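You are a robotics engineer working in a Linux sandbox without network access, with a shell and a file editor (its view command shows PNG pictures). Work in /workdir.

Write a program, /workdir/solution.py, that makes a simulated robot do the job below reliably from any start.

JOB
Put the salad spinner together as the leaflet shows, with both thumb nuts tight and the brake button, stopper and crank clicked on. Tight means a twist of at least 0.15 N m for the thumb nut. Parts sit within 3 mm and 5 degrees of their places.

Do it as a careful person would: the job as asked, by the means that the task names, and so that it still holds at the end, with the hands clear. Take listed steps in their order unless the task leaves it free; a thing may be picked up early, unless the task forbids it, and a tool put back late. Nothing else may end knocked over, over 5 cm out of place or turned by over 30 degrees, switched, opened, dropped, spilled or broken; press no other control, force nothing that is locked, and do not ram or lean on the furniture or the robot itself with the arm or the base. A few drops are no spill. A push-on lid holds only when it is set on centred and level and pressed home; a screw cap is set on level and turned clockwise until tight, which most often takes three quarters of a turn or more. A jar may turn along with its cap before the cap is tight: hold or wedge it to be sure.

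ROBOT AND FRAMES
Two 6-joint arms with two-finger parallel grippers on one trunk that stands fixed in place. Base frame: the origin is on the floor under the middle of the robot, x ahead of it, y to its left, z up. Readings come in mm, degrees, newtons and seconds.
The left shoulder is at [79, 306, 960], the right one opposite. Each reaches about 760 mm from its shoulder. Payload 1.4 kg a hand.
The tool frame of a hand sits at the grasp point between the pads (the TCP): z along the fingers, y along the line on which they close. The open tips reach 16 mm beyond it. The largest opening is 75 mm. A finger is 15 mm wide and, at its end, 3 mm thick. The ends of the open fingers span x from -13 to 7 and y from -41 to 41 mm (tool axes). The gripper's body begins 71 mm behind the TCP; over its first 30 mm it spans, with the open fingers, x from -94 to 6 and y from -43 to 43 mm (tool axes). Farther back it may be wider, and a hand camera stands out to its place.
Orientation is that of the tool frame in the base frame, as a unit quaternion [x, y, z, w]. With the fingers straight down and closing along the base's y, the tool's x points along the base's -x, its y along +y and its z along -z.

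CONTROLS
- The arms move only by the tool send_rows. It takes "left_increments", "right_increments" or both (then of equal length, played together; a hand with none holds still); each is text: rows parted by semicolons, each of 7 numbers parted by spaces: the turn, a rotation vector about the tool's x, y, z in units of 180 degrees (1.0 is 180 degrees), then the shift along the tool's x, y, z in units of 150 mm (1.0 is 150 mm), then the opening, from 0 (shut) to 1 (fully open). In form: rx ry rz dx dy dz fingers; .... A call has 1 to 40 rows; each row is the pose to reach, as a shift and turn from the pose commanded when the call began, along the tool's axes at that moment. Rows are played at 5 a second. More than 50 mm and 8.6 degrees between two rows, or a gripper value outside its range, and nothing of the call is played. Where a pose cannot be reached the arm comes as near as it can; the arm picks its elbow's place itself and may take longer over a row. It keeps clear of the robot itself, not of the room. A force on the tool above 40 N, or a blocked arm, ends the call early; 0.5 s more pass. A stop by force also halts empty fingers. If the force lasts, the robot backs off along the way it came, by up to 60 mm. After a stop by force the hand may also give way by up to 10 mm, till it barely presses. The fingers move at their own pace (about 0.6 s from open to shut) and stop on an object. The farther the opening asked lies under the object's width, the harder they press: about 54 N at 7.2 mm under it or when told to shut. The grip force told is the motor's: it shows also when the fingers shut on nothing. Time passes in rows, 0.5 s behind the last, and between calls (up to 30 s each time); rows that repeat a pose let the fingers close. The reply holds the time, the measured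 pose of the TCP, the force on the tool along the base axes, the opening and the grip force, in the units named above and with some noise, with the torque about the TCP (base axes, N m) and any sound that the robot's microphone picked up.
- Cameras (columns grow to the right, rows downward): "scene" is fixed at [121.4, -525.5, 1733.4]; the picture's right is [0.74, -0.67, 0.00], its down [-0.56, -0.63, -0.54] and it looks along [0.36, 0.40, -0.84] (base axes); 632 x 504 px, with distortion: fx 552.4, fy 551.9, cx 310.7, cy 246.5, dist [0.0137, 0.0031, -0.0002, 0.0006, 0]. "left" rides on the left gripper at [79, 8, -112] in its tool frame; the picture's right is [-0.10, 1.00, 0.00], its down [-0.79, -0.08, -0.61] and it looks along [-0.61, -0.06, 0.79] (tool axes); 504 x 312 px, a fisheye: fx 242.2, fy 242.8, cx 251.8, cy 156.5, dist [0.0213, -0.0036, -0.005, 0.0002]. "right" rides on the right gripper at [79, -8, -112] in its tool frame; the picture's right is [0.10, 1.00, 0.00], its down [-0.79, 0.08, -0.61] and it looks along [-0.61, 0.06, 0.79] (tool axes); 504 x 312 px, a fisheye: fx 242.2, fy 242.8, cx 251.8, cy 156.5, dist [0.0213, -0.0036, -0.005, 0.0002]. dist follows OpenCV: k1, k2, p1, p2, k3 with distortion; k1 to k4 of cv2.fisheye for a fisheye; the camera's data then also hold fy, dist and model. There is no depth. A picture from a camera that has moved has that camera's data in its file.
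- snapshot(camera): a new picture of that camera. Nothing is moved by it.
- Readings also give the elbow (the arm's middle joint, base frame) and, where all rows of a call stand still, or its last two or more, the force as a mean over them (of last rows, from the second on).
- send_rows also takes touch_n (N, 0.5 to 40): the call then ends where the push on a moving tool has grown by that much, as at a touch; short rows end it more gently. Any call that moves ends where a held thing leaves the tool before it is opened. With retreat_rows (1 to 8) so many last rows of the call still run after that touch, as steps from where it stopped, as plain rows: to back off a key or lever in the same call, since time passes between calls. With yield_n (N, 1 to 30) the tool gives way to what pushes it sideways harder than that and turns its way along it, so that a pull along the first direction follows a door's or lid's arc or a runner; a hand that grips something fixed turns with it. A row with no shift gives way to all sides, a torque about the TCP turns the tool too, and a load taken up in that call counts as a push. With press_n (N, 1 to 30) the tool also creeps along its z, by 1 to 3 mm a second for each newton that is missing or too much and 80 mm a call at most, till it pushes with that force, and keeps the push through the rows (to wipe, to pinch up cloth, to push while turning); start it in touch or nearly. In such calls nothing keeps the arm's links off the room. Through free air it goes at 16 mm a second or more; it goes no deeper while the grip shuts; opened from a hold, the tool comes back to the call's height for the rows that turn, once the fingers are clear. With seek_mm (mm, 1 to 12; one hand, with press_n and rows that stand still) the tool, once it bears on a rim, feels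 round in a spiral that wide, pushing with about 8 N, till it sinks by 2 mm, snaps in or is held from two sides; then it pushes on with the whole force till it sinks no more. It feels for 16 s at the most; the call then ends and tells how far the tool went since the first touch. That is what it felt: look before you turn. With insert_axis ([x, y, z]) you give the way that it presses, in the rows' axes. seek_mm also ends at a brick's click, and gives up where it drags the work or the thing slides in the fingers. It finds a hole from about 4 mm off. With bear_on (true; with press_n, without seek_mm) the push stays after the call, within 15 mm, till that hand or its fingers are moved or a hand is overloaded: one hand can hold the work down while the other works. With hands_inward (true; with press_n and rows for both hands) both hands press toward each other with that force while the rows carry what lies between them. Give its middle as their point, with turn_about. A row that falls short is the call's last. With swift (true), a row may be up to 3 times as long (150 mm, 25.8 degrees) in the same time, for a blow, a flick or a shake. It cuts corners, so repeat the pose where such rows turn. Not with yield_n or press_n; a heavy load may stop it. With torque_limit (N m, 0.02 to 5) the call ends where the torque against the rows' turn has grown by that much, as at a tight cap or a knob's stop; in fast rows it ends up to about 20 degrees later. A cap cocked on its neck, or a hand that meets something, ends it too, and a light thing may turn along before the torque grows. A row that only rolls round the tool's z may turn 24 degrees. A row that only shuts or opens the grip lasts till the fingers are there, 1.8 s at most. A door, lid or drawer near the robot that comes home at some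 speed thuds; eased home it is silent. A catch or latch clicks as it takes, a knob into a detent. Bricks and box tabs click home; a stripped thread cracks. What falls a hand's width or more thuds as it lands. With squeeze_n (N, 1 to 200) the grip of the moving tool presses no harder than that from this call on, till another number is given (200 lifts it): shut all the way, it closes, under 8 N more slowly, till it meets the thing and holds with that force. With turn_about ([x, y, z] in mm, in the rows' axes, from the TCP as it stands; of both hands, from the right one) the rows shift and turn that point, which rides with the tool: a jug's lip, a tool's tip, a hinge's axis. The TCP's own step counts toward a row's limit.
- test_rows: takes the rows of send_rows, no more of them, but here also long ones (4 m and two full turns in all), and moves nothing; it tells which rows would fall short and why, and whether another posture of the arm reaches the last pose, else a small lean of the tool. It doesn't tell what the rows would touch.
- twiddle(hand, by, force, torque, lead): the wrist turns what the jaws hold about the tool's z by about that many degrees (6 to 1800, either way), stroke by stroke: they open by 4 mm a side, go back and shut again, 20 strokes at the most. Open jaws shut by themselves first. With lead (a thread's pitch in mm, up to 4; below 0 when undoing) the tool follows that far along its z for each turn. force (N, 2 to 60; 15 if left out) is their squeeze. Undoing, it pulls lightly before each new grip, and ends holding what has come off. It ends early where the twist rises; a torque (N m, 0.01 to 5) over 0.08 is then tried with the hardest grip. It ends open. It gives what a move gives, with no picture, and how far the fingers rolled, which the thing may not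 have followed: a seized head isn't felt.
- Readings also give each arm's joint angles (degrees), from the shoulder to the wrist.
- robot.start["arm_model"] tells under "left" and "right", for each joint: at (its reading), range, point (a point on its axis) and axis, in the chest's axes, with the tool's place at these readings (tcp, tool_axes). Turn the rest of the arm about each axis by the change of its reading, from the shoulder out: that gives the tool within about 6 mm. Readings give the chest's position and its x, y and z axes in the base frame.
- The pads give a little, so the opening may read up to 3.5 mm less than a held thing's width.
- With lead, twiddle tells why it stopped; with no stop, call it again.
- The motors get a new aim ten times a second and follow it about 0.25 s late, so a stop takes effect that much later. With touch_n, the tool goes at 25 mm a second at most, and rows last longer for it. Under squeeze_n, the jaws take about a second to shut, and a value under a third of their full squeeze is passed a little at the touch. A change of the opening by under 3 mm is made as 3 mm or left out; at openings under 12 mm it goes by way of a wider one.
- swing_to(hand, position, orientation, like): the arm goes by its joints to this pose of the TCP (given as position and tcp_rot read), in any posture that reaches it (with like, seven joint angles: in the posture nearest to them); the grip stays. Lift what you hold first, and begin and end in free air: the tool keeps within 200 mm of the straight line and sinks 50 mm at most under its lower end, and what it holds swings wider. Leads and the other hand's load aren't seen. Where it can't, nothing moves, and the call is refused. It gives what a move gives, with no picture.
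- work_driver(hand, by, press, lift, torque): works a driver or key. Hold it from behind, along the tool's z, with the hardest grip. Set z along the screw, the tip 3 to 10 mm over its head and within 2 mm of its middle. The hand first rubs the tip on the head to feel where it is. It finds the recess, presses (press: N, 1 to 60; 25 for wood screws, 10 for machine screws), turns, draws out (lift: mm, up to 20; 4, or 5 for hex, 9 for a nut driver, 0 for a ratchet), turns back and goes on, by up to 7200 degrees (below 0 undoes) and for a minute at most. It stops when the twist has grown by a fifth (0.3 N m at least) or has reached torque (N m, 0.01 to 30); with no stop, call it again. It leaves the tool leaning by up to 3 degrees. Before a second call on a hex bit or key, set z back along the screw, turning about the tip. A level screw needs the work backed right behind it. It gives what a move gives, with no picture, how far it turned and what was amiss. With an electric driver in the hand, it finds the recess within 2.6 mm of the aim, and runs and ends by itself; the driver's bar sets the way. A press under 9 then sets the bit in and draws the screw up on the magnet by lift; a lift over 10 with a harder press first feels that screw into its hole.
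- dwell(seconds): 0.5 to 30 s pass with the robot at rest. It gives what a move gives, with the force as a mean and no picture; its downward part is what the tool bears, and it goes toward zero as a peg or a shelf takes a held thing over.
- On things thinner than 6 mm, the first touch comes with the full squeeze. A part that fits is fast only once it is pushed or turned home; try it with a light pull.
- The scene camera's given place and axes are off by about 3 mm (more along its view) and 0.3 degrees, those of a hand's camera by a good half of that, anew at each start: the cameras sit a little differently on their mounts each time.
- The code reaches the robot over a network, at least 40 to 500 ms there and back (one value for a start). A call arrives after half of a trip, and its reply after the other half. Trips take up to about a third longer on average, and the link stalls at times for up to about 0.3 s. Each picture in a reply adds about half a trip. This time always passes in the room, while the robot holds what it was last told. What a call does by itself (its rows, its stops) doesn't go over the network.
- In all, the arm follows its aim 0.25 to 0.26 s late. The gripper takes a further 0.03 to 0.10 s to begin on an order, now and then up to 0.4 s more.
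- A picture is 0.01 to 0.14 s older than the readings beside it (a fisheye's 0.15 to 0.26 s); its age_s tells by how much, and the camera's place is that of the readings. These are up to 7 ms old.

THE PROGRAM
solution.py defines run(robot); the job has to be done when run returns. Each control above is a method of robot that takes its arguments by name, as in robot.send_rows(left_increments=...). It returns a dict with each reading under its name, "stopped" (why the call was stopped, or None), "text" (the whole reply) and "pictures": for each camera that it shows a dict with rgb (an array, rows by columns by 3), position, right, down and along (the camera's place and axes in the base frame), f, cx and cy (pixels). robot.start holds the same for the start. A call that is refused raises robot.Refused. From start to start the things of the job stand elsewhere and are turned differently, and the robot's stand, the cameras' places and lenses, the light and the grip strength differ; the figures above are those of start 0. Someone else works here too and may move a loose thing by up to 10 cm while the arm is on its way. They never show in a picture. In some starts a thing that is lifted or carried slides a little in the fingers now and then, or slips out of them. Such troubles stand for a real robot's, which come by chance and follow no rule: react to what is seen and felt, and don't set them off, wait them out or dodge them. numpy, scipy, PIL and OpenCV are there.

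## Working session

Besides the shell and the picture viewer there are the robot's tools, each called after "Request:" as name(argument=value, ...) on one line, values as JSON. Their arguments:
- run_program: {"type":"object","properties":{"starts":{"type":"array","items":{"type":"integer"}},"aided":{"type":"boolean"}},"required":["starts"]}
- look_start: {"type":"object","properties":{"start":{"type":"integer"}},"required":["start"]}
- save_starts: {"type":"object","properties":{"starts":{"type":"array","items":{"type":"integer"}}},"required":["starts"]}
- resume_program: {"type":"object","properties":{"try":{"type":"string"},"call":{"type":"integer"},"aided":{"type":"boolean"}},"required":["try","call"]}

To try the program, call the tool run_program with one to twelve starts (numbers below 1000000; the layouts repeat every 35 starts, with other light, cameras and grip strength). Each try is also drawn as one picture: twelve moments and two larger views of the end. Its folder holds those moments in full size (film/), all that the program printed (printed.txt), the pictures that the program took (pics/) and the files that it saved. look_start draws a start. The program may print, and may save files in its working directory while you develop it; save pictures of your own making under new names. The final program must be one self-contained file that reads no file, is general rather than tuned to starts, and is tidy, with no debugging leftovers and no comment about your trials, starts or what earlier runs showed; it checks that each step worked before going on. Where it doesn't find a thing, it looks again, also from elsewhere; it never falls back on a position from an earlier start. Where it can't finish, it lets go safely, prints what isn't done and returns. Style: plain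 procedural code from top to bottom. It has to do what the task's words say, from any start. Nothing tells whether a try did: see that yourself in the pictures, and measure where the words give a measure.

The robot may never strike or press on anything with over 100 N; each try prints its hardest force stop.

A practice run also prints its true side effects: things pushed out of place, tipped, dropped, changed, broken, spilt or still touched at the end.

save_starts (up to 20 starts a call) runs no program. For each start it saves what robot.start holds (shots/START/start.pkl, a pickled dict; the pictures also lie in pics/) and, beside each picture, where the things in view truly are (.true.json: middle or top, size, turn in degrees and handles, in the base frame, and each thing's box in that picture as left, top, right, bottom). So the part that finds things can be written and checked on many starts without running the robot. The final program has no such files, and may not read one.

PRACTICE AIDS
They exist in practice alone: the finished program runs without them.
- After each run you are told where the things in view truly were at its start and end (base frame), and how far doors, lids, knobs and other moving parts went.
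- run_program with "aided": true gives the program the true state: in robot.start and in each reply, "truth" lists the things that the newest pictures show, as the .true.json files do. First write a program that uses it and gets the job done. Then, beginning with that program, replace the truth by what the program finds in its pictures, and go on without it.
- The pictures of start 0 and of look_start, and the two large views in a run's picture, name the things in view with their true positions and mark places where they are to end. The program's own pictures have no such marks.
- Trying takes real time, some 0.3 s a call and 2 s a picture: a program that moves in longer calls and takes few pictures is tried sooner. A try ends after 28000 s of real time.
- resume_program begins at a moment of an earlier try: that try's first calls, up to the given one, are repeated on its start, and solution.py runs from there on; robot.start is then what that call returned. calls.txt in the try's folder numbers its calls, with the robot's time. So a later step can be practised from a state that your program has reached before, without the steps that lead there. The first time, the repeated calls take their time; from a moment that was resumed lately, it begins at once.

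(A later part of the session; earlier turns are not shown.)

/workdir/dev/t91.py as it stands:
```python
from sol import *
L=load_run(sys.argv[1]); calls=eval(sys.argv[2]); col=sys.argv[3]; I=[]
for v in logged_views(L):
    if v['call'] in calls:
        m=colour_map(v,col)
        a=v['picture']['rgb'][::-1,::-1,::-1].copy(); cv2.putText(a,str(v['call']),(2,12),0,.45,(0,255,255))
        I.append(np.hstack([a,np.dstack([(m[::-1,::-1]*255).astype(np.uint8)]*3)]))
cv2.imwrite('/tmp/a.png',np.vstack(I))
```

```bash
cd /workdir/runs; grep -vE "arrive|  off " 046_start249/out.txt | cut -c1-200 | sed -n 1,75p
```

```text
  55 spells [(basket, l), (bowl, rrrrrrrrrr), (bowl, llllllllll), (cover, llllllll), (lid, rrrrrrrr)]
  55   candidate 3.70 [ 361. -160.  740.] E[-1.8 -1.8 -0.0 y0 t0]
  55   candidate 1.21 [ 410. -190.  744.] E[46.9 -31.6 4.0 y0 t0]
  55   candidate 1.17 [ 302. -144.  744.] E[-60.9 13.8 4.0 y0 t0]
  55   candidate 1.10 [ 282. -245.  744.] E[-80.9 -87.4 4.0 y0 t0]
  55   candidate 0.81 [322. 276. 740.] E[-40.7 433.7 -0.0 y0 t0]
  55   candidate 0.71 [ 447. -286.  744.] E[84.3 -128.0 4.0 y0 t0]
  58   look spring right (q0.91, ([ 2.2,  1.8,  0. , -0. ,  0. ,  0. ]), E[0.4 0.0 0.0 y0 t0])
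  60   look spring right (q0.91, ([-1.3,  1.7,  0. , -0. , -0. , -0. ]), E[-0.9 1.7 0.0 y0 t0])
  60 == table call 60 t 128.6
  90 trouble: the pinion wasnt found
 122 trouble: the pinion wasnt found
 137   look pinion left (q0.77, ([ 3.6,  0.5,  0. , -0. ,  0. , -0. ]), E[1.5 0.6 0.0 y87 t0])
 139   look pinion left (q0.86, ([ 0.3, -0.1, -0. ,  0. ,  0. , -0. ]), E[1.9 0.5 0.0 y87 t0])
 139 vs truth: bowl [-0.7 -1.5  0. ] y0.0; lid [-1.   1.1 -0.6] y-0.1; basket [ 1.5 -0.3  0. ]; cover [-0.4 -1.2  0. ] y-0.5; drive gear [0.8 0.8 0. ]; idler gear [-0.4  1.   0. ]; crank [-0.6  0.   0
 139 == parts call 139 t 273.4
 142   look bowl right (q0.89, ([-0.2,  2. ,  0.7,  0.2, -0.1,  0.2]), E[-0.9 0.5 1.2 y0 t0])
 142 sites 192 now 46 best 36 [405. -33.] 86
 142 == bowl call 142 t 281.6
 144   look bowl right (q0.91, ([-0.5,  0.2, -0.3,  0.2, -0.2,  0.2]), E[-1.4 0.7 0.9 y0 t0])
 147   look basket left (q0.87, ([ 0.3, -0.7, -2. ,  0.2,  0.1, -0. ]), E[1.8 -1.0 -2.5 y-0 t0])
 147 plan basket left cost 1.5 grip [ 0.  0. 55.] q [  0.  54. -27. -42.   2.   2.] [-44.  48. -19. -43.  -4. -19.] tilt 16
 149   pick look basket q0.84 [-0.3  0.7  0.2  0.2  0.3  0. ] E[1.6 -0.3 -2.4 y-0 t0]
 151   pick look basket q0.86 [ 0.2  0.2 -0.2  0.2  0.1  0. ] E[1.7 -0.1 -2.6 y-0 t0]
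 158   lowered 4 [ 0.6 -0.5 -2.8  0.1  0.3 -0.1] [-1.2, 0.5, 0.5]
 161   held basket q0.80  [-1.1 -0.5 -0.4  0.3  0.3 -0. ] gap 20.7 E[0.4 -0.1 -1.2 y-0 t3]
 163   held basket q0.42  [ 0.2  0.   0.  -0.   0.  -0. ] gap 20.7 E[-0.1 1.1 1.2 y-1 t1]
 163   base bowl (q0.96, ([ 1. , -2.1,  1.1, -0.3,  0.4, -0. ]), E[-0.4 -1.4 2.0 y0 t0])
 165   held basket q0.37  [-0.1  0.  -0.   0.3 -0.1 -0. ] gap 20.7 E[-0.9 -0.4 1.6 y-1 t1]
 165   base bowl (q0.91, ([-0.5, -0.3,  0.1, -0.4,  0.4, -0. ]), E[-0.8 -1.6 2.0 y0 t0])
 173   lowered 3 [-1.7  1.2 -6.8  0.4  0.6 -0.1] [-2.5, 1.5, -0.6]
 174     press 0 4.0 [-1.9 -1.6  0.3  0.1  0.3 -0.2] F [1.2, -0.4, -0.7] 
 175     press 0 0.3 [-0.3 -1.5  1.5 -0.1  0.2 -0.1] F [0.7, 0.5, 0.0] 
 176     press 2 1.5 [-1.4 -0.3 -0.2  0.   0.4 -0.1] F [-1.2, 1.3, 0.9] 
 177     press 2 0.0 [-1.6 -0.3 -0.   0.2  0.6 -0.2] F [-1.2, 0.7, 0.2] 
 178     press 4 0.0 [-1.8 -0.5 -0.4  0.1  0.5 -0.2] F [1.4, -1.9, 5.1] 
 178   insert basket try 0 0 0 height -0.4
 184   check basket right q0.24 [-0.3  1.9 -1.3 -0.1 -0.   0. ] R[0.6 -0.2 1.0 y121 t0]
 186   check basket right q0.17 [-0.9  2.4  0.6 -0.  -0.2  0. ] R[0.6 -0.2 1.0 y121 t0]
 188   check basket right q0.19 [-0.8  2.6 -1.9 -0.3  0.1 -0. ] R[0.6 -0.2 1.0 y121 t0]
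 188 trouble: the basket doesnt show in its place
 193   look bowl right (q0.80, ([-0.4,  2.5, -1. ,  0.4, -0.1, -0.1]), E[-1.2 0.9 1.1 y0 t0])
 195   look bowl right (q0.80, ([-0.4,  0.3,  0.2,  0.5, -0. ,  0.3]), E[-1.6 1.2 1.3 y1 t0])
 197   look basket right None
 199   look basket right None
 201   look basket right None
 203   look basket right None
 205   look basket right None
 235 trouble: the basket wasnt found
 239   look bowl right (q0.53, ([ 1.3, -1.2, -0.4,  0.4, -0.3,  0. ]), E[-0.2 0.0 0.9 y0 t0])
 241   look bowl right (q0.54, ([-0.6,  0.4,  0. ,  0.5, -0.1, -0.2]), E[-0.8 0.4 0.9 y0 t0])
 271 trouble: the basket wasnt found
 275   look bowl right None
 277   look bowl right None
 280   look bowl left None
 282   look bowl left None
 285   look bowl right None
 315 trouble: the bowl wasnt found
 347 trouble: the bowl wasnt found
 379 trouble: the bowl wasnt found
 411 trouble: the bowl wasnt found
 443 trouble: the bowl wasnt found
 446 Traceback (most recent call last):
  File "solution.py", line 2148, in run
    if not persist(robot,*step): persist(robot,clear_hands); raise Trouble(text)
                                                             ^^^^^^^^^^^^^^^^^^^
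<run_path>.Trouble: fit the basket

 446 FAILED Trouble(fit the basket)
```

```bash
cd /workdir/dev; python3 t91.py 046_start249 "[165,184,188,275]" white
```

```text
(no output)
```

View /tmp/a.png

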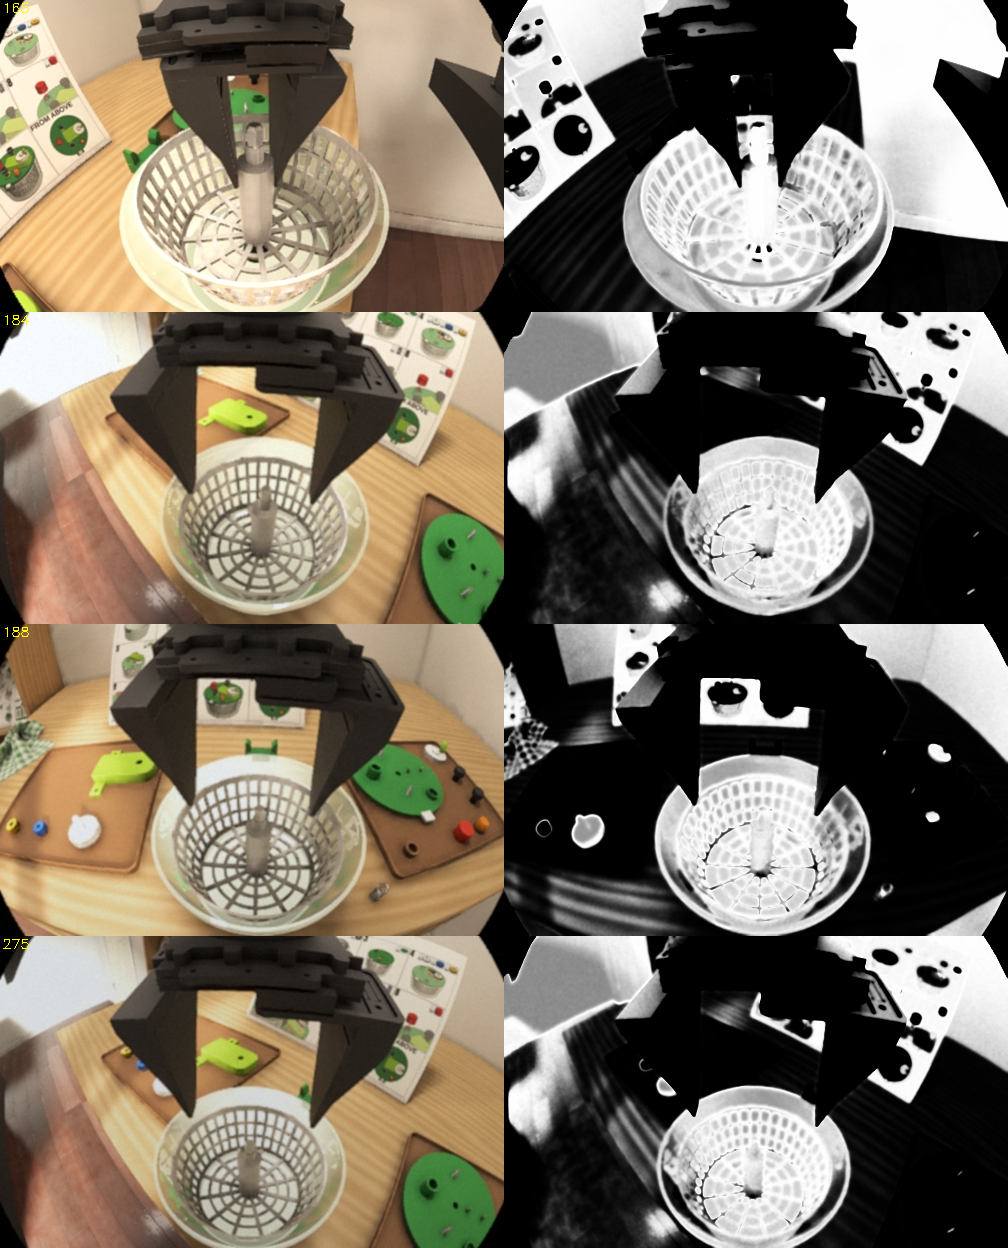

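```bash
cd /workdir/runs; grep -vE "arrive|  off |    turn|stroke|base lid|press" 046_start254/out.txt | cut -c1-200 | sed -n 1,125p
```

```text
  55 spells [(basket, lll), (bowl, rrrrrrrllllllllllrl), (cover, lllllll), (lid, rrrrrrrrr)]
  55   candidate 3.78 [ 440. -223.  740.] E[0.9 2.3 -0.0 y0 t0]
  55   candidate 1.23 [512. 324. 740.] E[73.4 548.9 -0.0 y0 t0]
  55   candidate 1.17 [ 210. -102.  740.] E[-229.2 122.6 -0.0 y0 t0]
  55   candidate 1.10 [ 325. -392.  744.] E[-114.4 -166.8 4.0 y0 t0]
  55   candidate 1.08 [ 499. -328.  740.] E[60.0 -103.3 -0.0 y0 t0]
  55   candidate 0.96 [ 206. -478.  744.] E[-233.5 -253.4 4.0 y0 t0]
  58   look spring right (q0.91, ([-0.4, -3.2,  0. ,  0. , -0. , -0. ]), E[0.6 -1.0 0.0 y0 t0])
  60   look spring right (q0.91, ([-0.4, -0.7, -0. ,  0. , -0. ,  0. ]), E[0.2 -1.7 -0.0 y0 t0])
  60 == table call 60 t 139.2
  60 vs truth: lid [-0.7 -0.9 -0.6] y-0.1; bowl [ 0.4 -0.7  0. ] y0.2; basket [1.2 0.4 0. ]; cover [ 0.9 -0.1  0. ] y-0.5; drive gear [ 0.5  0.9 -0. ]; idler gear [ 0.5  0.6 -0. ]; pinion [ 0.8  1.  -
  60 == parts call 60 t 139.2
  62   look bowl right (q0.78, ([-0.2,  0.7, -0.3,  0.1,  0.1, -0.1]), E[0.2 -0.1 0.2 y0 t0])
  62 sites 360 now 45 best 6 [ 408. -107.] -85
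  62 plan bowl right cost 1.3 grip [ 41.75 -72.31  74.  ] q [ 19.  11.  39. -63.   3. -75.] [ 30.  45. -13. -30.  10.  30.] tilt 10
  62   to [330. -60.] 30
  64   pick look bowl q0.76 [-0.4 -0.9 -0.1  0.   0.5 -0.1] E[-0.2 -1.0 0.1 y0 t0]
  66   pick look bowl q0.73 [-0.3  0.2  0.8  0.   0.5 -0.2] E[-0.5 -0.8 0.9 y-0 t0]
  69   lowered 1 [-0.3 -0.4 -0.2  0.   0.  -0.1] [-1.4, -0.2, -0.3]
  72   held bowl q0.33  [-0.4  0.1 -0.6  0.2  0.2  1.4] gap 4.0 E[-4.4 3.4 -6.4 y3 t4]
  75   held bowl q0.27  [-0.4 -1.2 -1.2 -1.   0.4  1.1] gap 4.0 E[-5.2 -4.7 -4.3 y3 t5]
  84   look bowl right (q0.81, ([ 0.3,  7. ,  0.2,  0.2,  0.1, -3.2]), E[0.1 -0.5 0.4 y-0 t0])
  84 sites 360 now 33 best 21 [339. -55.] 29
  84 == bowl call 84 t 203.5
  86   look bowl right (q0.86, ([-0.3,  0.3,  0.2,  0.3,  0.2, -1.6]), E[-0.2 -0.2 0.6 y-0 t0])
  89   look basket left (q0.85, ([-0. , -2. , -2.1, -0.1, -0.2, -0. ]), E[1.1 -1.7 -2.6 y-1 t0])
  89 plan basket left cost 0.3 grip [ 0.  0. 55.] q [-12.  34.   8. -52.   2.   2.] [-54.  47. -17. -40.  -1. -16.] tilt 8
  91   pick look basket q0.84 [-0.6  1.3  0.2 -0.3  0.2 -0. ] E[0.5 -0.4 -2.4 y-1 t0]
  93   pick look basket q0.85 [-0.1  0.4  0.2 -0.1  0.1 -0. ] E[0.4 0.0 -2.2 y-1 t0]
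  96   lowered 1 [-0.1  0.5  1.1  0.5 -0.   0.1] [-1.1, -0.2, -0.1]
  99   held basket q0.83  [ 0.4  0.9 -0.6  0.1  0.1  0. ] gap 20.5 E[-0.7 0.6 -1.2 y-1 t2]
 101   held basket q0.70  [ 0.1  0.2  0.   0.1 -0.1 -0. ] gap 20.3 E[1.6 1.1 1.0 y-0 t1]
 101   base bowl (q0.96, ([ 2. , -0.1,  0.2, -0. ,  0.2,  0. ]), E[1.8 -0.3 0.8 y1 t0])
 103   held basket q0.84  [ 0.   0.  -0.1  0.   0.  -0. ] gap 20.3 E[1.5 0.8 0.7 y-0 t1]
 103   base bowl (q0.92, ([-0.7, -0.2,  0.2, -0.1,  0.2, -0. ]), E[1.0 -0.5 1.0 y1 t0])
 106   lowered 1 [-1.9  1.5 -4.2  0.6  0.3 -0.1] [-1.8, 1.7, -0.1]
 111   insert basket try 0 0 0 height -0.6
 117   check basket right q0.55 [-0.7 -1.3 -0.   0.5 -0.2  0. ] R[-0.4 -0.5 1.0 y-179 t0]
 117 == basket call 117 t 291.5
 119   look bowl right (q0.69, ([ 0.3, -1.4, -0.7,  0.4, -0.2, -0.8]), E[1.4 -1.9 0.3 y-0 t0])
 121   look lid right (q0.84, ([ 0.5,  1.1,  1.9, -0.5, -0.2,  0.2]), E[-0.2 0.2 1.3 y0 t0])
 121 plan lid right cost 0.3 grip [-54.   0.   3.] q [ -8.  38.  12. -54.   1. -27.] [ 49.  23.  16. -42.   1.  30.] tilt 0
 123   base bowl (q0.80, ([-0.8,  0.5,  0. ,  1. , -0.4,  0.5]), E[0.6 -1.4 0.3 y1 t0])
 125   pick look lid q0.84 [-0.4  0.8  0.1 -0.5  0.  -0.1] E[-0.7 1.1 1.4 y0 t0]
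 127   pick look lid q0.87 [-0.5  0.1  0.1 -0.5  0.1  0.2] E[-1.1 1.1 1.5 y0 t0]
 131   lowered 2 [-0.   0.3  0.   0.5 -0.1  0. ] [-0.2, 0.5, 0.8]
 134   held lid q0.82  [-0.3  0.7 -0.5 -0.5  0.1 -0. ] gap 21.1 E[-0.3 1.8 1.4 y0 t2]
 136   held lid q0.68  [ 0.   0.1 -0.2  0.1  0.4  0.2] gap 21.1 E[0.3 -3.6 0.8 y-0 t2]
 138   held lid q0.69  [-0.  -0.  -0.1  0.  -0.  -0. ] gap 21.1 E[0.5 -3.1 1.2 y-0 t1]
 141   lowered 1 [ 4.4  2.1  7.1  0.4 -1.1 -0.1] [-1.2, -1.4, 6.8]
 149     rub 0.0 [-0.7 -1.9  1.3 -0.5  0.2 -0.1]
 151   insert lid try 0 0 0 height 0.8
 156   check lid right q0.77 [ 0.3 -0.7  0.7  0.4  0.2 -0. ] R[-0.6 -0.9 1.2 y1 t0]
 158   look lid right (q0.76, ([ 0.2, -0.7,  0.6,  0.4,  0. , -0.1]), E[0.9 -1.1 -0.3 y-0 t0])
 158 == lid call 158 t 403.1
 161   look pinion left (q0.83, ([ 0.2, -1.7, -0. , -0. ,  0. , -0. ]), E[1.0 -0.7 -0.0 y-1 t0])
 161 plan pinion left cost 0.3 grip [0. 0. 3.] q [ -9.  18.  47. -74.   2.   7.] [-54.  46. -22. -33.   0.  -8.] tilt 8
 163   pick look pinion q0.73 [-0.   0.7  0.  -0.   0.   0. ] E[1.0 -0.1 -0.0 y-1 t0]
 165   pick look pinion q0.74 [-0.   0.7 -0.  -0.  -0.   0. ] E[1.0 0.7 -0.0 y-1 t0]
 168   lowered 1 [-0.   0.3  0.7 -0.1  0.  -0.2] [-0.6, -0.4, 0.3]
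 171   held pinion q0.71  [-0.2  0.1 -0.2  0.1 -0.2 -0. ] gap 18.7 E[-0.1 -0.1 0.4 y1 t1]
 173   held pinion q0.76  [ 0.   0.2 -0.1 -0.2 -0.4 -0. ] gap 18.7 E[1.0 1.1 1.2 y-0 t1]
 175   held pinion q0.75  [-0.  -0.1  0.1 -0.6 -0.3  0. ] gap 18.7 E[0.8 1.2 2.0 y0 t2]
 181   lowered 3 [-1.1  0.2 -3.3  0.1  0.3  0. ] [-1.3, 0.4, 0.0]
 186   insert pinion try 0 0 0 height -0.6
 192   check pinion right q0.60 [-0.7  1.1  0.   0.  -0.  -0. ] R[0.2 0.4 -1.0 y180 t0]
 192 == pinion call 192 t 491.3
 195   look idler gear left (q0.85, ([ 0.2, -0.8,  0. ,  0. ,  0. , -0. ]), E[0.7 -0.1 0.0 y0 t0])
 195 plan idler gear left cost 2.9 grip [0. 0. 3.] q [-24.  27.  33. -62.   2.   2.] [-46.  49. -28. -24.   2.  66.] tilt 0
 197   pick look idler gear q0.78 [-1.2  1.   0.   0.   0.   0. ] E[-0.5 0.8 0.0 y0 t0]
 199   pick look idler gear q0.78 [ 0.2 -0.5  0.   0.   0.  -0. ] E[-0.1 0.2 -0.6 y0 t0]
 201   lowered 1 [-0.7 -0.5  0.4  0.2  0.   0.2] [-0.5, 1.0, 0.7]
 204   held idler gear q0.68  [-0.1 -0.3  0.  -0.1  0.2  0. ] gap 17.5 E[0.2 0.6 -0.0 y0 t1]
 206   held idler gear q0.61  [-0.  -0.  -0.  -0.2 -0.1  0. ] gap 17.5 E[1.0 -0.2 0.6 y0 t0]
 208   held idler gear q0.68  [ 0.1  0.5  0.1 -0.  -0.4 -0. ] gap 17.5 E[0.7 1.1 1.2 y0 t1]
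 216   lowered 3 [-1.8  1.2 -8.   1.   0.7 -0.1] [-0.6, -0.2, 0.6]
 221   insert idler gear try 0 0 0 height -1.7
 227   check idler gear right q0.55 [ 0.4 -0.3 -0.  -0.   0.  -0. ] R[-0.4 0.3 -1.0 y-78 t0]
 227 == idler gear call 227 t 584.2
 230   look drive gear left (q0.66, ([-0.5, -1.2,  0. , -0. , -0. , -0. ]), E[0.0 -0.3 0.0 y0 t0])
 230 plan drive gear left cost 0.8 grip [ 0.  0. 16.] q [-40.  25.  31. -66.  -0. -12.] [-47.  49. -31. -28.   1.  -4.] tilt 8
 232   pick look drive gear q0.52 [ 0.2 -0.2 -0.   0.   0.   0. ] E[0.2 -0.5 -0.0 y0 t0]
 234   pick look drive gear q0.60 [-0.6  1.1 -0.   0.   0.  -0. ] E[-0.4 0.6 0.1 y0 t0]
 237   lowered 1 [-0.3 -0.1  0.8 -0.3 -0.2 -0.1] [0.7, 1.2, 0.7]
 240   held drive gear q0.48  [ 1.1  0.3  0.2 -0.1  0.6  0. ] gap 8.3 E[-0.3 0.3 0.9 y0 t1]
 242   held drive gear q0.49  [-0.3  0.2 -0.2 -0.4  0.7  0. ] gap 8.3 E[1.3 0.6 0.7 y0 t1]
 244   held drive gear q0.48  [ 0.7 -0.7  0.6  0.1 -0.2 -0. ] gap 8.3 E[1.9 -0.7 1.6 y0 t1]
 252   lowered 4 [-0.  -0.8 -1.8  0.3  0.4  0.1] [-0.4, 1.8, 6.2]
 255   insert drive gear try 0 0 0 height 9.1
 259   held drive gear q0.54  [-0.5  0.2 -0.3  0.3  0.7 -0. ] gap 8.3 E[1.7 0.9 0.4 y0 t1]
 268   lowered 4 [-2.5  2.3 -1.3  1.1  0.6 -0.1] [-2.0, 2.7, 4.7]
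 271   insert drive gear try 0 0 0 height 9.4
 275   held drive gear q0.50  [-0.4 -1.1  0.5 -0.2 -1.   0. ] gap 8.3 E[1.0 -1.5 0.8 y0 t2]
 282   lowered 1 [-1.6  2.  -5.   0.7  0.7  0.1] [0.1, 1.4, 0.6]
 286   insert drive gear try 2.5 0 0 height 1.9
 292   check drive gear right q0.73 [ 1.  -0.3  0.  -0.   0.  -0. ] R[-1.1 -0.5 -1.0 y-118 t0]
 292 == drive gear call 292 t 762.7
 295   look cover left (q0.94, ([-0.1,  0.8, -0.2,  0.1,  0.2,  0. ]), E[1.1 0.7 -0.2 y-0 t0])
 295 plan cover left cost 3.4 grip [20.  0.  5.] q [-29.  43.   4. -56. -13. -61.] [-52.  43. -18. -30.  17.  80.] tilt 16
 297   pick look cover q0.91 [-0.8 -0.1  1.   0.2  0.2  0.1] E[0.4 0.6 0.8 y-0 t0]
 299   pick look cover q0.88 [-0.1  0.  -0.1  0.   0.2  0. ] E[0.3 0.6 0.6 y-0 t0]
 302   lowered 2 [ 0.4 -0.1  0.7  0.2 -0.1  0.3] [-1.0, 0.7, 0.6]
 305   held cover q0.87  [ 0.3 -0.  -1.  -0.   0.3 -0.1] gap 55.1 E[0.2 0.5 1.0 y-0 t2]
 307   held cover q0.80  [ 0.2  0.2 -0.3 -0.  -0.1 -0. ] gap 55.1 E[0.3 0.0 1.8 y-1 t0]
 309   held cover q0.76  [-0.  -0.2  0.   0.1  0.   0.1] gap 55.1 E[0.0 0.8 2.0 y-1 t0]
 313   lowered 1 [-1.1  0.6 -4.   0.3  0.5  0.1] [-0.5, 1.1, 1.5]
 324   insert cover try 0 0 0 height -0.6
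 330   check cover right q0.82 [-1.2 -0.4  1.2  0.1  0.1 -0.2] R[-0.9 0.2 -1.0 y0 t0]
 330 == cover call 330 t 870.9
 332   look first nut right (q0.89, ([ 2.6,  2.3, -0. , -0. , -0. , -0. ]), E[3.3 -0.3 -0.0 y0 t0])
 332 plan first nut right cost 0.0 grip [ 0.  0. 18.] q [-40.  42.   4. -50.   1.   1.] [ 50.  34.  -7. -30.   1.  -1.] tilt 0
 334   pick look first nut q0.70 [-2.1 -0.1  0.   0.   0.   0. ] E[1.2 -0.3 -0.0 y0 t0]
 336   pick look first nut q0.71 [ 0.6 -0.2  0.   0.   0.  -0. ] E[2.0 -0.6 -0.6 y0 t0]
 339   lowered 1 [-0.3 -0.1  0.9 -0.  -0.1 -0.1] [-1.1, 0.4, 0.6]
 342   held first nut q0.75  [-0.3  0.4 -0.2 -0.2  0.3  0. ] gap 23.4 E[2.1 -0.6 -0.1 y0 t1]
 344   held first nut q0.85  [-0.2 -0.1 -0.1 -0.8  0.   0. ] gap 23.4 E[2.4 -0.5 -2.8 y0 t0]
 346   held first nut q0.64  [ 0.3  0.   0.1  0.1 -0.2 -0. ] gap 23.4 E[1.8 -1.5 -2.1 y0 t0]
 350   lowered 2 [-1.2 -0.8 -4.9 -0.5  0.7  0. ] [-0.3, -0.8, 3.3]
 353   insert first nut try 0 0 0 height -0.7
 358   check first nut right q0.40 [-0.3 -0.9 -0.   0.  -0.  -0. ] R[0.3 0.3 -1.0 y-27 t0]
 358 == first nut call 358 t 937.1
 537   tight after 2190.0
 540   look lid right (q0.79, ([ 1.6,  0.6, -1.4,  0.3, -0.1, -0.5]), E[1.1 -1.8 -0.6 y-0 t0])
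 540 == first nutT call 540 t 1428.5
 542   look second nut right (q0.92, ([ 1.8,  3.3, -0. , -0. ,  0. ,  0. ]), E[4.3 -0.6 -0.0 y0 t0])
```

```bash
cd /workdir/runs; awk '$1>=540' 046_start254/out.txt | cut -c1-220 | sed -n 1,70p
```

```text
 540   look lid right (q0.79, ([ 1.6,  0.6, -1.4,  0.3, -0.1, -0.5]), E[1.1 -1.8 -0.6 y-0 t0])
 540 == first nutT call 540 t 1428.5
 542   look second nut right (q0.92, ([ 1.8,  3.3, -0. , -0. ,  0. ,  0. ]), E[4.3 -0.6 -0.0 y0 t0])
 542 plan second nut right cost 0.0 grip [ 0.  0. 18.] q [-34.  51. -12. -42.   1.   1.] [ 36.  27.   3. -34.   1.   6.] tilt 0
 544   pick look second nut q0.59 [-1.6 -1.7 -0.  -0.  -0.  -0. ] E[2.7 -2.2 -0.0 y0 t0]
 546   pick look second nut q0.69 [-0.3  0.9 -0.  -0.  -0.   0. ] E[2.5 -1.4 -0.2 y0 t0]
 547     off [ 1.2  -1.31] [-6.6  0.4  0.4 -0.2]
 548     off [ 1.01 -0.55] [-6.9  0.7  0.4  0. ]
 550   lowered 2 [-2.   0.5 -1.2  0.   0.6 -0.1] [-1.1, 1.0, -0.1]
 553   held second nut q0.69  [-0.5 -0.3 -0.2  0.  -0.1 -0. ] gap 23.2 E[1.7 -0.2 -0.1 y0 t2]
 555   held second nut q0.72  [-0.3  0.1 -0.  -0.2  0.1  0. ] gap 23.2 E[1.7 -0.4 -3.1 y0 t1]
 555   base lid (q0.84, ([-0.8,  0.5,  0.2,  0.1,  0.2,  0.3]), E[0.3 -1.4 -0.4 y0 t0])
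 557   held second nut q0.60  [ 0.1 -0.1 -0.  -0.1  0.1 -0. ] gap 23.2 E[1.2 -0.2 -2.4 y0 t1]
 557   base lid (q0.84, ([-0.3,  0.2,  0.6,  0.2,  0.2,  0.2]), E[0.0 -1.2 0.0 y0 t0])
 559     arrive [ 0.3  1.4 -0.7]
 559     off [-0.51 -1.48] [-6.  -0.6  0.8  0.2]
 560     off [1.1  1.14] [-6.4 -0.   0.6 -0.1]
 561     off [0.5  1.24] [-6.1 -0.1  0.7  0. ]
 562     off [1.23 1.02] [-6.3 -0.1  0.6  0.1]
 564   lowered 2 [-2.6 -2.1 -4.5 -0.9  1.  -0. ] [-0.5, -0.6, 3.0]
 565     press 0 0.5 [-1.8 -1.3  1.3 -0.2 -0.1  0.2] F [-0.1, 0.3, 0.0] 
 566     press 2 1.3 [-0.7  0.9 -3.3  0.2  0.3  0. ] F [0.7, 0.5, -0.5] 
 567     press 2 0.0 [-0.7  1.3 -3.8  0.3  0.2  0. ] F [2.7, 0.5, 2.1] 
 568     press 3 0.0 [-0.7  1.  -4.3  0.4  0.3 -0.1] F [0.0, -1.1, 3.2] 
 568   insert second nut try 0 0 0 height -4.3
 572   held second nut q0.42  [-0.1  0.  -0.  -0.4  0.1 -0. ] gap 23.2 E[-0.2 -0.1 -3.0 y0 t1]
 572   base lid (q0.87, ([-0.6, -2.8, 19.5, -1.1,  0.1, -0.9]), E[-1.6 -1.1 0.4 y0 t1])
 574     arrive [-2.8 -3.1 -5.2]
 575     arrive [ 0.7 -0.4 -1.2]
 575     off [-1.03  0.4 ] [-5.5 -0.3  1.1  0. ]
 576     off [-1.04  1.95] [-6.3 -0.1  1.1 -0. ]
 577     off [-0.22  1.11] [-6.  -0.2  0.9 -0.2]
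 578     off [-1.5   1.26] [-5.9 -0.2  1.2 -0. ]
 579   lowered 1 [-0.7 -2.3 -6.1 -1.1  0.6  0.1] [-1.1, 0.1, -2.1]
 580     press 0 0.0 [ 0.  -0.2 -2.5 -0.2 -0.   0. ] F [0.1, 0.9, -3.1] 
 581     press 2 0.0 [ 0.  -1.  -7.3 -0.2  0.2  0.1] F [0.3, 0.7, -1.4] 
 581   insert second nut try 0 0 0 height -7.3
 585   held second nut q0.42  [-0.2 -0.  -0.1  0.2 -0.1 -0. ] gap 23.2 E[0.5 -0.2 -2.7 y0 t1]
 585   base lid (q0.86, ([-2.7, -4.4, 16.3, -1.8,  0.9, -0.7]), E[-0.3 -1.3 -0.5 y-0 t1])
 587     arrive [-0.6 -0.3 -3. ]
 587     off [0.19 0.11] [-3.8 -0.5  0.9 -0.1]
 588   lowered 1 [-1.7 -1.7 -6.5 -0.7  0.7  0.2] [-2.4, -1.1, -2.1]
 589     press 0 0.0 [ 0.8  0.6 -1.7  0.  -0.3  0.1] F [-0.2, 0.4, -2.2] 
 590     press 2 0.0 [ 2.4  0.  -3.7 -0.2  0.   0.1] F [0.1, 0.5, -1.9] 
 591     press 2 0.0 [ 1.8  0.6 -6.1 -0.2  0.   0.1] F [1.4, 0.3, -1.1] 
 591   insert second nut try 2.5 0 0 height -6.1
 595   held second nut q0.31  [-0.  -0.4 -0.2 -0.2 -0.1  0. ] gap 23.2 E[0.6 -0.8 -2.9 y0 t2]
 595   base lid (q0.84, ([-1.4, -3.8, 17.5, -1.8,  1.1, -0.9]), E[-0.7 -1.8 0.2 y-0 t2])
 597     arrive [1.5 0.6 2.6]
 597     off [-1.63 -0.53] [-9.3 -0.8  1.5 -0.1]
 598     off [-1.    1.77] [-9.2 -0.3  1.5 -0.1]
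 599     off [-0.77  1.52] [-9.2 -0.3  1.4 -0.1]
 600     off [-0.63  2.  ] [-9.2 -0.3  1.3 -0. ]
 601   lowered 1 [-1.  -2.1 -5.7 -1.3  1.   0.1] [-0.6, -0.7, -2.0]
 602     press 0 0.0 [-0.   0.9 -1.9 -0.1  0.1  0.1] F [0.0, 0.0, -2.5] 
 603     press 2 0.0 [ 0.8  0.9 -4.4 -0.2  0.1 -0.1] F [-0.2, -0.7, -1.6] 
 604     press 2 0.0 [-1.  -0.6 -8.3 -0.3  0.4  0.1] F [-0.9, -0.8, -2.6] 
 604   insert second nut try -2.5 0 0 height -8.3
 608   held second nut q0.31  [-0.4 -0.  -0.2 -0.2  0.1 -0. ] gap 23.2 E[1.8 -0.0 -3.3 y0 t2]
 608   base lid None
 611   look lid left None
 613   look lid left None
 615   look lid left None
 617   look lid left None
 619   look lid left None
 619 trouble: the lid doesnt show
 626     press 0 4.0 [-2.6 -0.  21.3  0.   0.4  0.4] F [-0.9, -0.4, -1.0] 
 627     press 2 4.0 [-2.7 -0.1 21.   0.   0.4  0.1] F [-1.4, 0.5, -1.2] 
 632   look lid right None
 634   look lid right None
```

View /workdir/runs/046_start254/film.png

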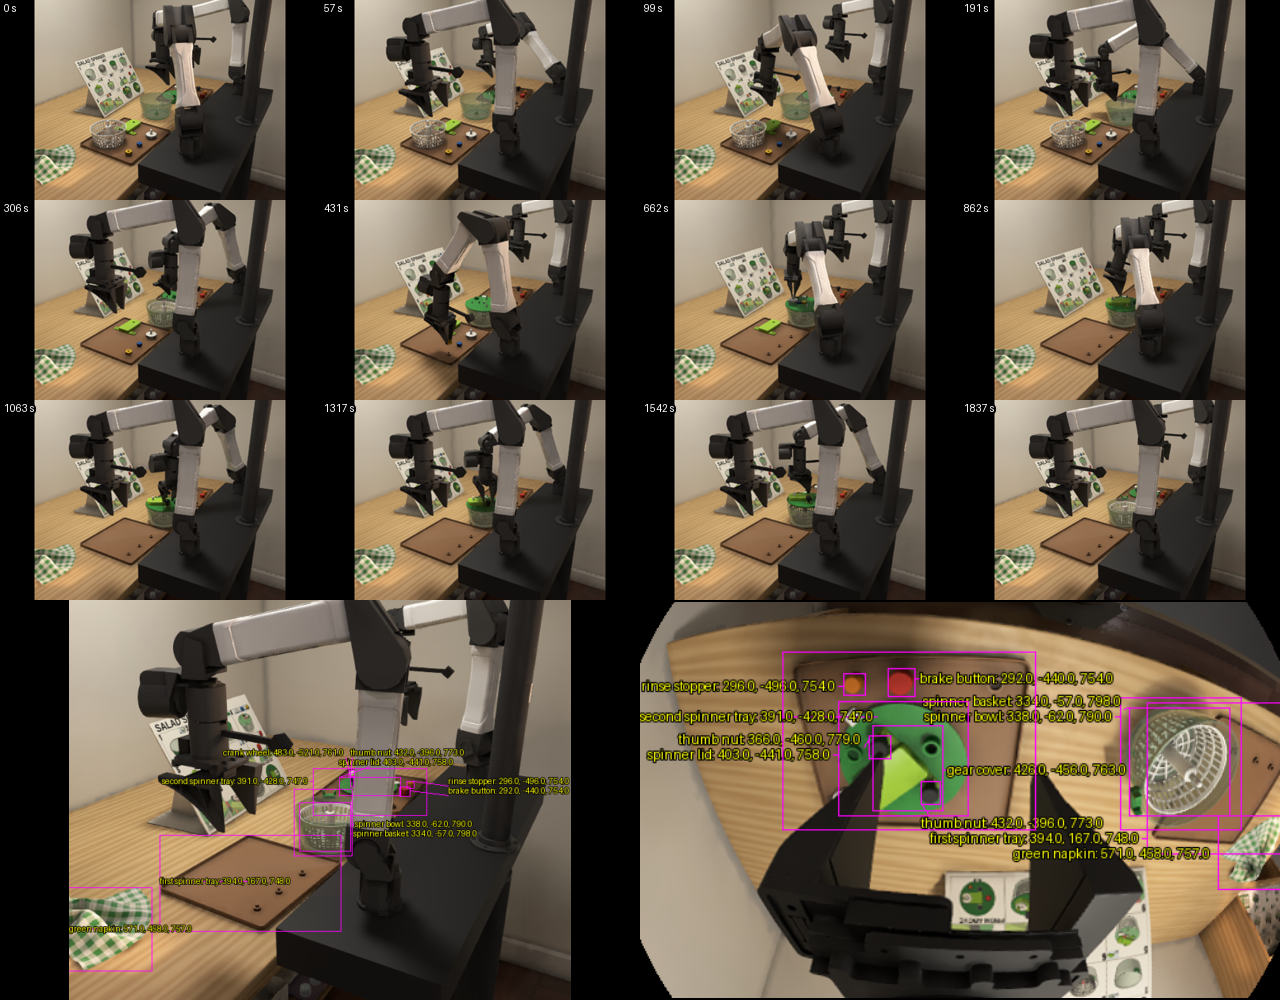

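```bash
cd /workdir/runs; sed -n '/== first nutT/,$p' 046_start255/out.txt | grep -vE "  off " | cut -c1-200 | sed -n 1,80p
```

```text
 586 == first nutT call 586 t 1558.1
 589   look second nut right (q0.94, ([-3.3, -1.1, -0. , -0. , -0. , -0. ]), E[-0.9 -2.3 -0.0 y0 t0])
 589 plan second nut right cost 2.6 grip [ 0.  0. 18.] q [ -8.  41.   6. -75.   2.   5.] [ 38.  48. -30. -45.   2.   5.] tilt 24
 591   pick look second nut q0.93 [ 0.8 -1.7 -0.   0.  -0.  -0. ] E[-0.0 -4.1 -0.0 y0 t0]
 593   pick look second nut q0.87 [-0.7  0.6 -0.   0.  -0.  -0. ] E[-1.1 -3.4 0.5 y0 t0]
 597   lowered 2 [-0.8  0.2 -0.5 -0.3  0.3  0. ] [-1.0, -0.6, 0.8]
 600   held second nut q0.86  [-0.9 -0.7 -0.9 -0.6 -0.   0. ] gap 23.3 E[-1.7 -2.6 1.3 y0 t2]
 602   held second nut q0.92  [ 0.  -0.  -0.  -0.1 -0.5  0. ] gap 23.3 E[-0.0 -3.3 2.5 y0 t0]
 602   base lid (q0.83, ([ 0.5,  0.1, -0.3,  0.5, -0.2,  0.4]), E[1.9 -1.2 0.1 y-0 t0])
 604   held second nut q0.83  [-0.2 -0.  -0.2 -0.2  0.9  0. ] gap 23.3 E[0.4 -4.2 3.6 y0 t2]
 604   base lid (q0.81, ([ 1.2, -0.3,  1.6,  0.4, -0.2, -0.1]), E[3.1 -1.5 1.5 y-0 t0])
 606     arrive [ 5.3  3.4 10.2]
 607     arrive [ 2.2 -0.4  1.3]
 613   lowered 4 [-0.2 -0.3 -1.5 -0.1  0.5  0.1] [-4.6, -2.4, 3.7]
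 614     press 0 3.5 [ 4.   1.8  5.1  0.5 -0.5  0. ] F [1.2, 0.2, 0.3] 
 615     press 2 4.0 [ 1.2  0.2  4.4  0.  -0.  -0. ] F [-0.6, -0.3, 1.0] 
 616     press 3 0.0 [-1.   0.   1.1 -0.4  0.4  0.2] F [1.8, 2.0, 4.6] 
 617     press 3 0.0 [-0.5 -1.   0.5 -0.4  0.3 -0. ] F [1.1, -0.9, 2.6] 
 617   insert second nut try 0 0 0 height 0.5
 623   base lid (q0.83, ([-0.2,  0.2, -0.1, -0.3, -0. ,  0.6]), E[1.9 -1.4 1.2 y0 t0])
 623   check second nut left q0.17 [-2.2 -1.1 -0.   0.  -0.  -0. ] R[20.4 -7.8 -14.0 y-103 t90]
 625   base lid (q0.85, ([-0.4,  0.1,  0. , -0.3, -0.1,  0.3]), E[1.4 -1.2 1.4 y1 t0])
 625   check second nut left q0.32 [ 0.3  2.6  0.  -0.   0.  -0. ] R[20.4 -7.8 -14.0 y-103 t90]
 625 == second nut call 625 t 1659.3
 627   base lid (q0.84, ([ 1.7,  1.5, -0.4, -0.2, -0.1, -0.1]), E[3.1 0.3 1.3 y1 t0])
 627   stroke left tilt 26 140 R[20.4 -7.8 -14.0 y-103 t90]
 629     arrive [ 1.4 -3.3  4.8]
 630     arrive [-1.   0.6  1.8]
 631 trouble: the second nut isnt on its stud
 636   look lid left (q0.85, ([-0.1,  0.3, -0.7, -0.6,  0. , -0.2]), E[2.9 0.6 0.8 y0 t0])
 638   base lid (q0.81, ([-0.9, -2.2,  0.4, -0.2,  0. , -0. ]), E[2.1 -1.6 1.2 y0 t0])
 638   stroke left tilt 26 140 R[20.4 -7.8 -14.0 y-103 t90]
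 640     arrive [0.4 0.2 2.9]
 641     arrive [-3.3  0.6 -6.3]
 642     arrive [0.6 0.5 2.7]
 643 trouble: the second nut isnt on its stud
 648   look lid left (q0.85, ([ 0.7,  2.3, -0.5, -0.6,  0.1,  0. ]), E[2.8 0.7 0.9 y0 t0])
 650   base lid (q0.80, ([-0.5, -2. ,  0.4, -0.1,  0. ,  0.1]), E[2.3 -1.3 1.3 y1 t0])
 650   stroke left tilt 26 140 R[20.4 -7.8 -14.0 y-103 t90]
 652     arrive [ 0.7  0.7 -3.1]
 653     arrive [-1.5  1.2 -6.2]
 654     arrive [-1.6  0.3 -3.6]
 663   lowered 4 [-2.8  1.7 -8.5  0.8  1.4 -0.1] [-2.5, 2.0, -0.1]
 664 trouble: the second nut isnt on its stud
 669   look lid left (q0.82, ([  5.1,   2.4,  -0.5,  -0.7,  -0. , -10.4]), E[2.6 0.3 0.9 y0 t0])
 671   base lid (q0.77, ([-0.6, -1.2,  0.5, -0.7,  0.1,  0.2]), E[1.9 -0.9 1.4 y0 t0])
 671   stroke left tilt 26 140 R[20.3 -8.4 -14.0 y-100 t90]
 673     arrive [ 0.8 -2.   6.8]
 674     arrive [-2.5  1.   0.6]
 675     arrive [ 0.9 -0.9  0.3]
 676 trouble: the second nut isnt on its stud
 681   look lid left (q0.80, ([ 0.2,  1.6, -1. , -0.8, -0.1, -0.1]), E[2.1 0.7 0.9 y0 t0])
 683   base lid (q0.79, ([ 0.1, -1.9,  0.6, -0.6,  0.2, -0.1]), E[2.2 -1.2 1.5 y0 t0])
 683   stroke left tilt 26 140 R[20.3 -8.4 -14.0 y-100 t90]
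 685     arrive [ 3.5 -2.  10.4]
 686     arrive [-1.1  3.  -8.9]
 687     arrive [-2.3  1.3 -4.8]
 688     arrive [-1.   2.5  0.4]
 689 trouble: the second nut isnt on its stud
 694   look lid left (q0.81, ([ 0. ,  1.8, -1.3, -0.7, -0.1,  0. ]), E[2.3 0.6 0.6 y0 t0])
 696   base lid (q0.76, ([-0.2, -1.6,  0.5, -0.6,  0.1,  0.2]), E[2.0 -1.0 1.1 y0 t0])
 696   stroke left tilt 26 140 R[20.3 -8.4 -14.0 y-100 t90]
 698     arrive [-0.6 -0.  -5.2]
 699     arrive [ 2.4 -3.3  5.8]
 700     arrive [ 4.1 -2.3  4.8]
 701     arrive [-0.8  1.5  3.3]
 702 trouble: the second nut isnt on its stud
 707   look lid left (q0.79, ([-0.2,  1.6, -0.9, -0.7, -0.2, -0.1]), E[1.8 0.6 0.5 y0 t0])
 709   base lid (q0.78, ([ 0.3, -1.3,  0.9, -0.6,  0. ,  0.2]), E[2.1 -0.7 1.4 y0 t0])
 709   stroke left tilt 26 140 R[20.3 -8.4 -14.0 y-100 t90]
 711     arrive [-4.   2.2 -8.5]
 712     arrive [ 0.2 -0.1 -1.8]
 713 trouble: the second nut isnt on its stud
 718   look lid left (q0.80, ([ 0.4,  1.4, -1.3, -0.8, -0.1, -0.2]), E[2.5 0.7 0.6 y0 t0])
 720   base lid (q0.78, ([-0.5, -1.3,  0.8, -0.7,  0. ,  0.1]), E[1.9 -0.6 1.4 y0 t0])
 720   stroke left tilt 26 140 R[20.9 -7.6 -14.0 y-100 t90]
 722     arrive [-0.7 -0.5 -3.5]
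 723     arrive [ 1.7 -1.3  6.5]
 724     arrive [ 0.2  1.  -0.3]
 725 trouble: the second nut isnt on its stud
```

```bash
cd /workdir/dev; python3 ov.py 046_start254 "[336,342,346,358,557,572,585,595]" "first nut" 2.6 48; cp /tmp/a.png /tmp/b.png; python3 ov.py 046_start255 "[600,604,623,625]" "first nut" 2.6 48; python3 -c "
import cv2,numpy as np
cv2.imwrite('/tmp/a.png',np.vstack([cv2.imread('/tmp/b.png'),cv2.imread('/tmp/a.png')]))"
```

```text
(no output)
```

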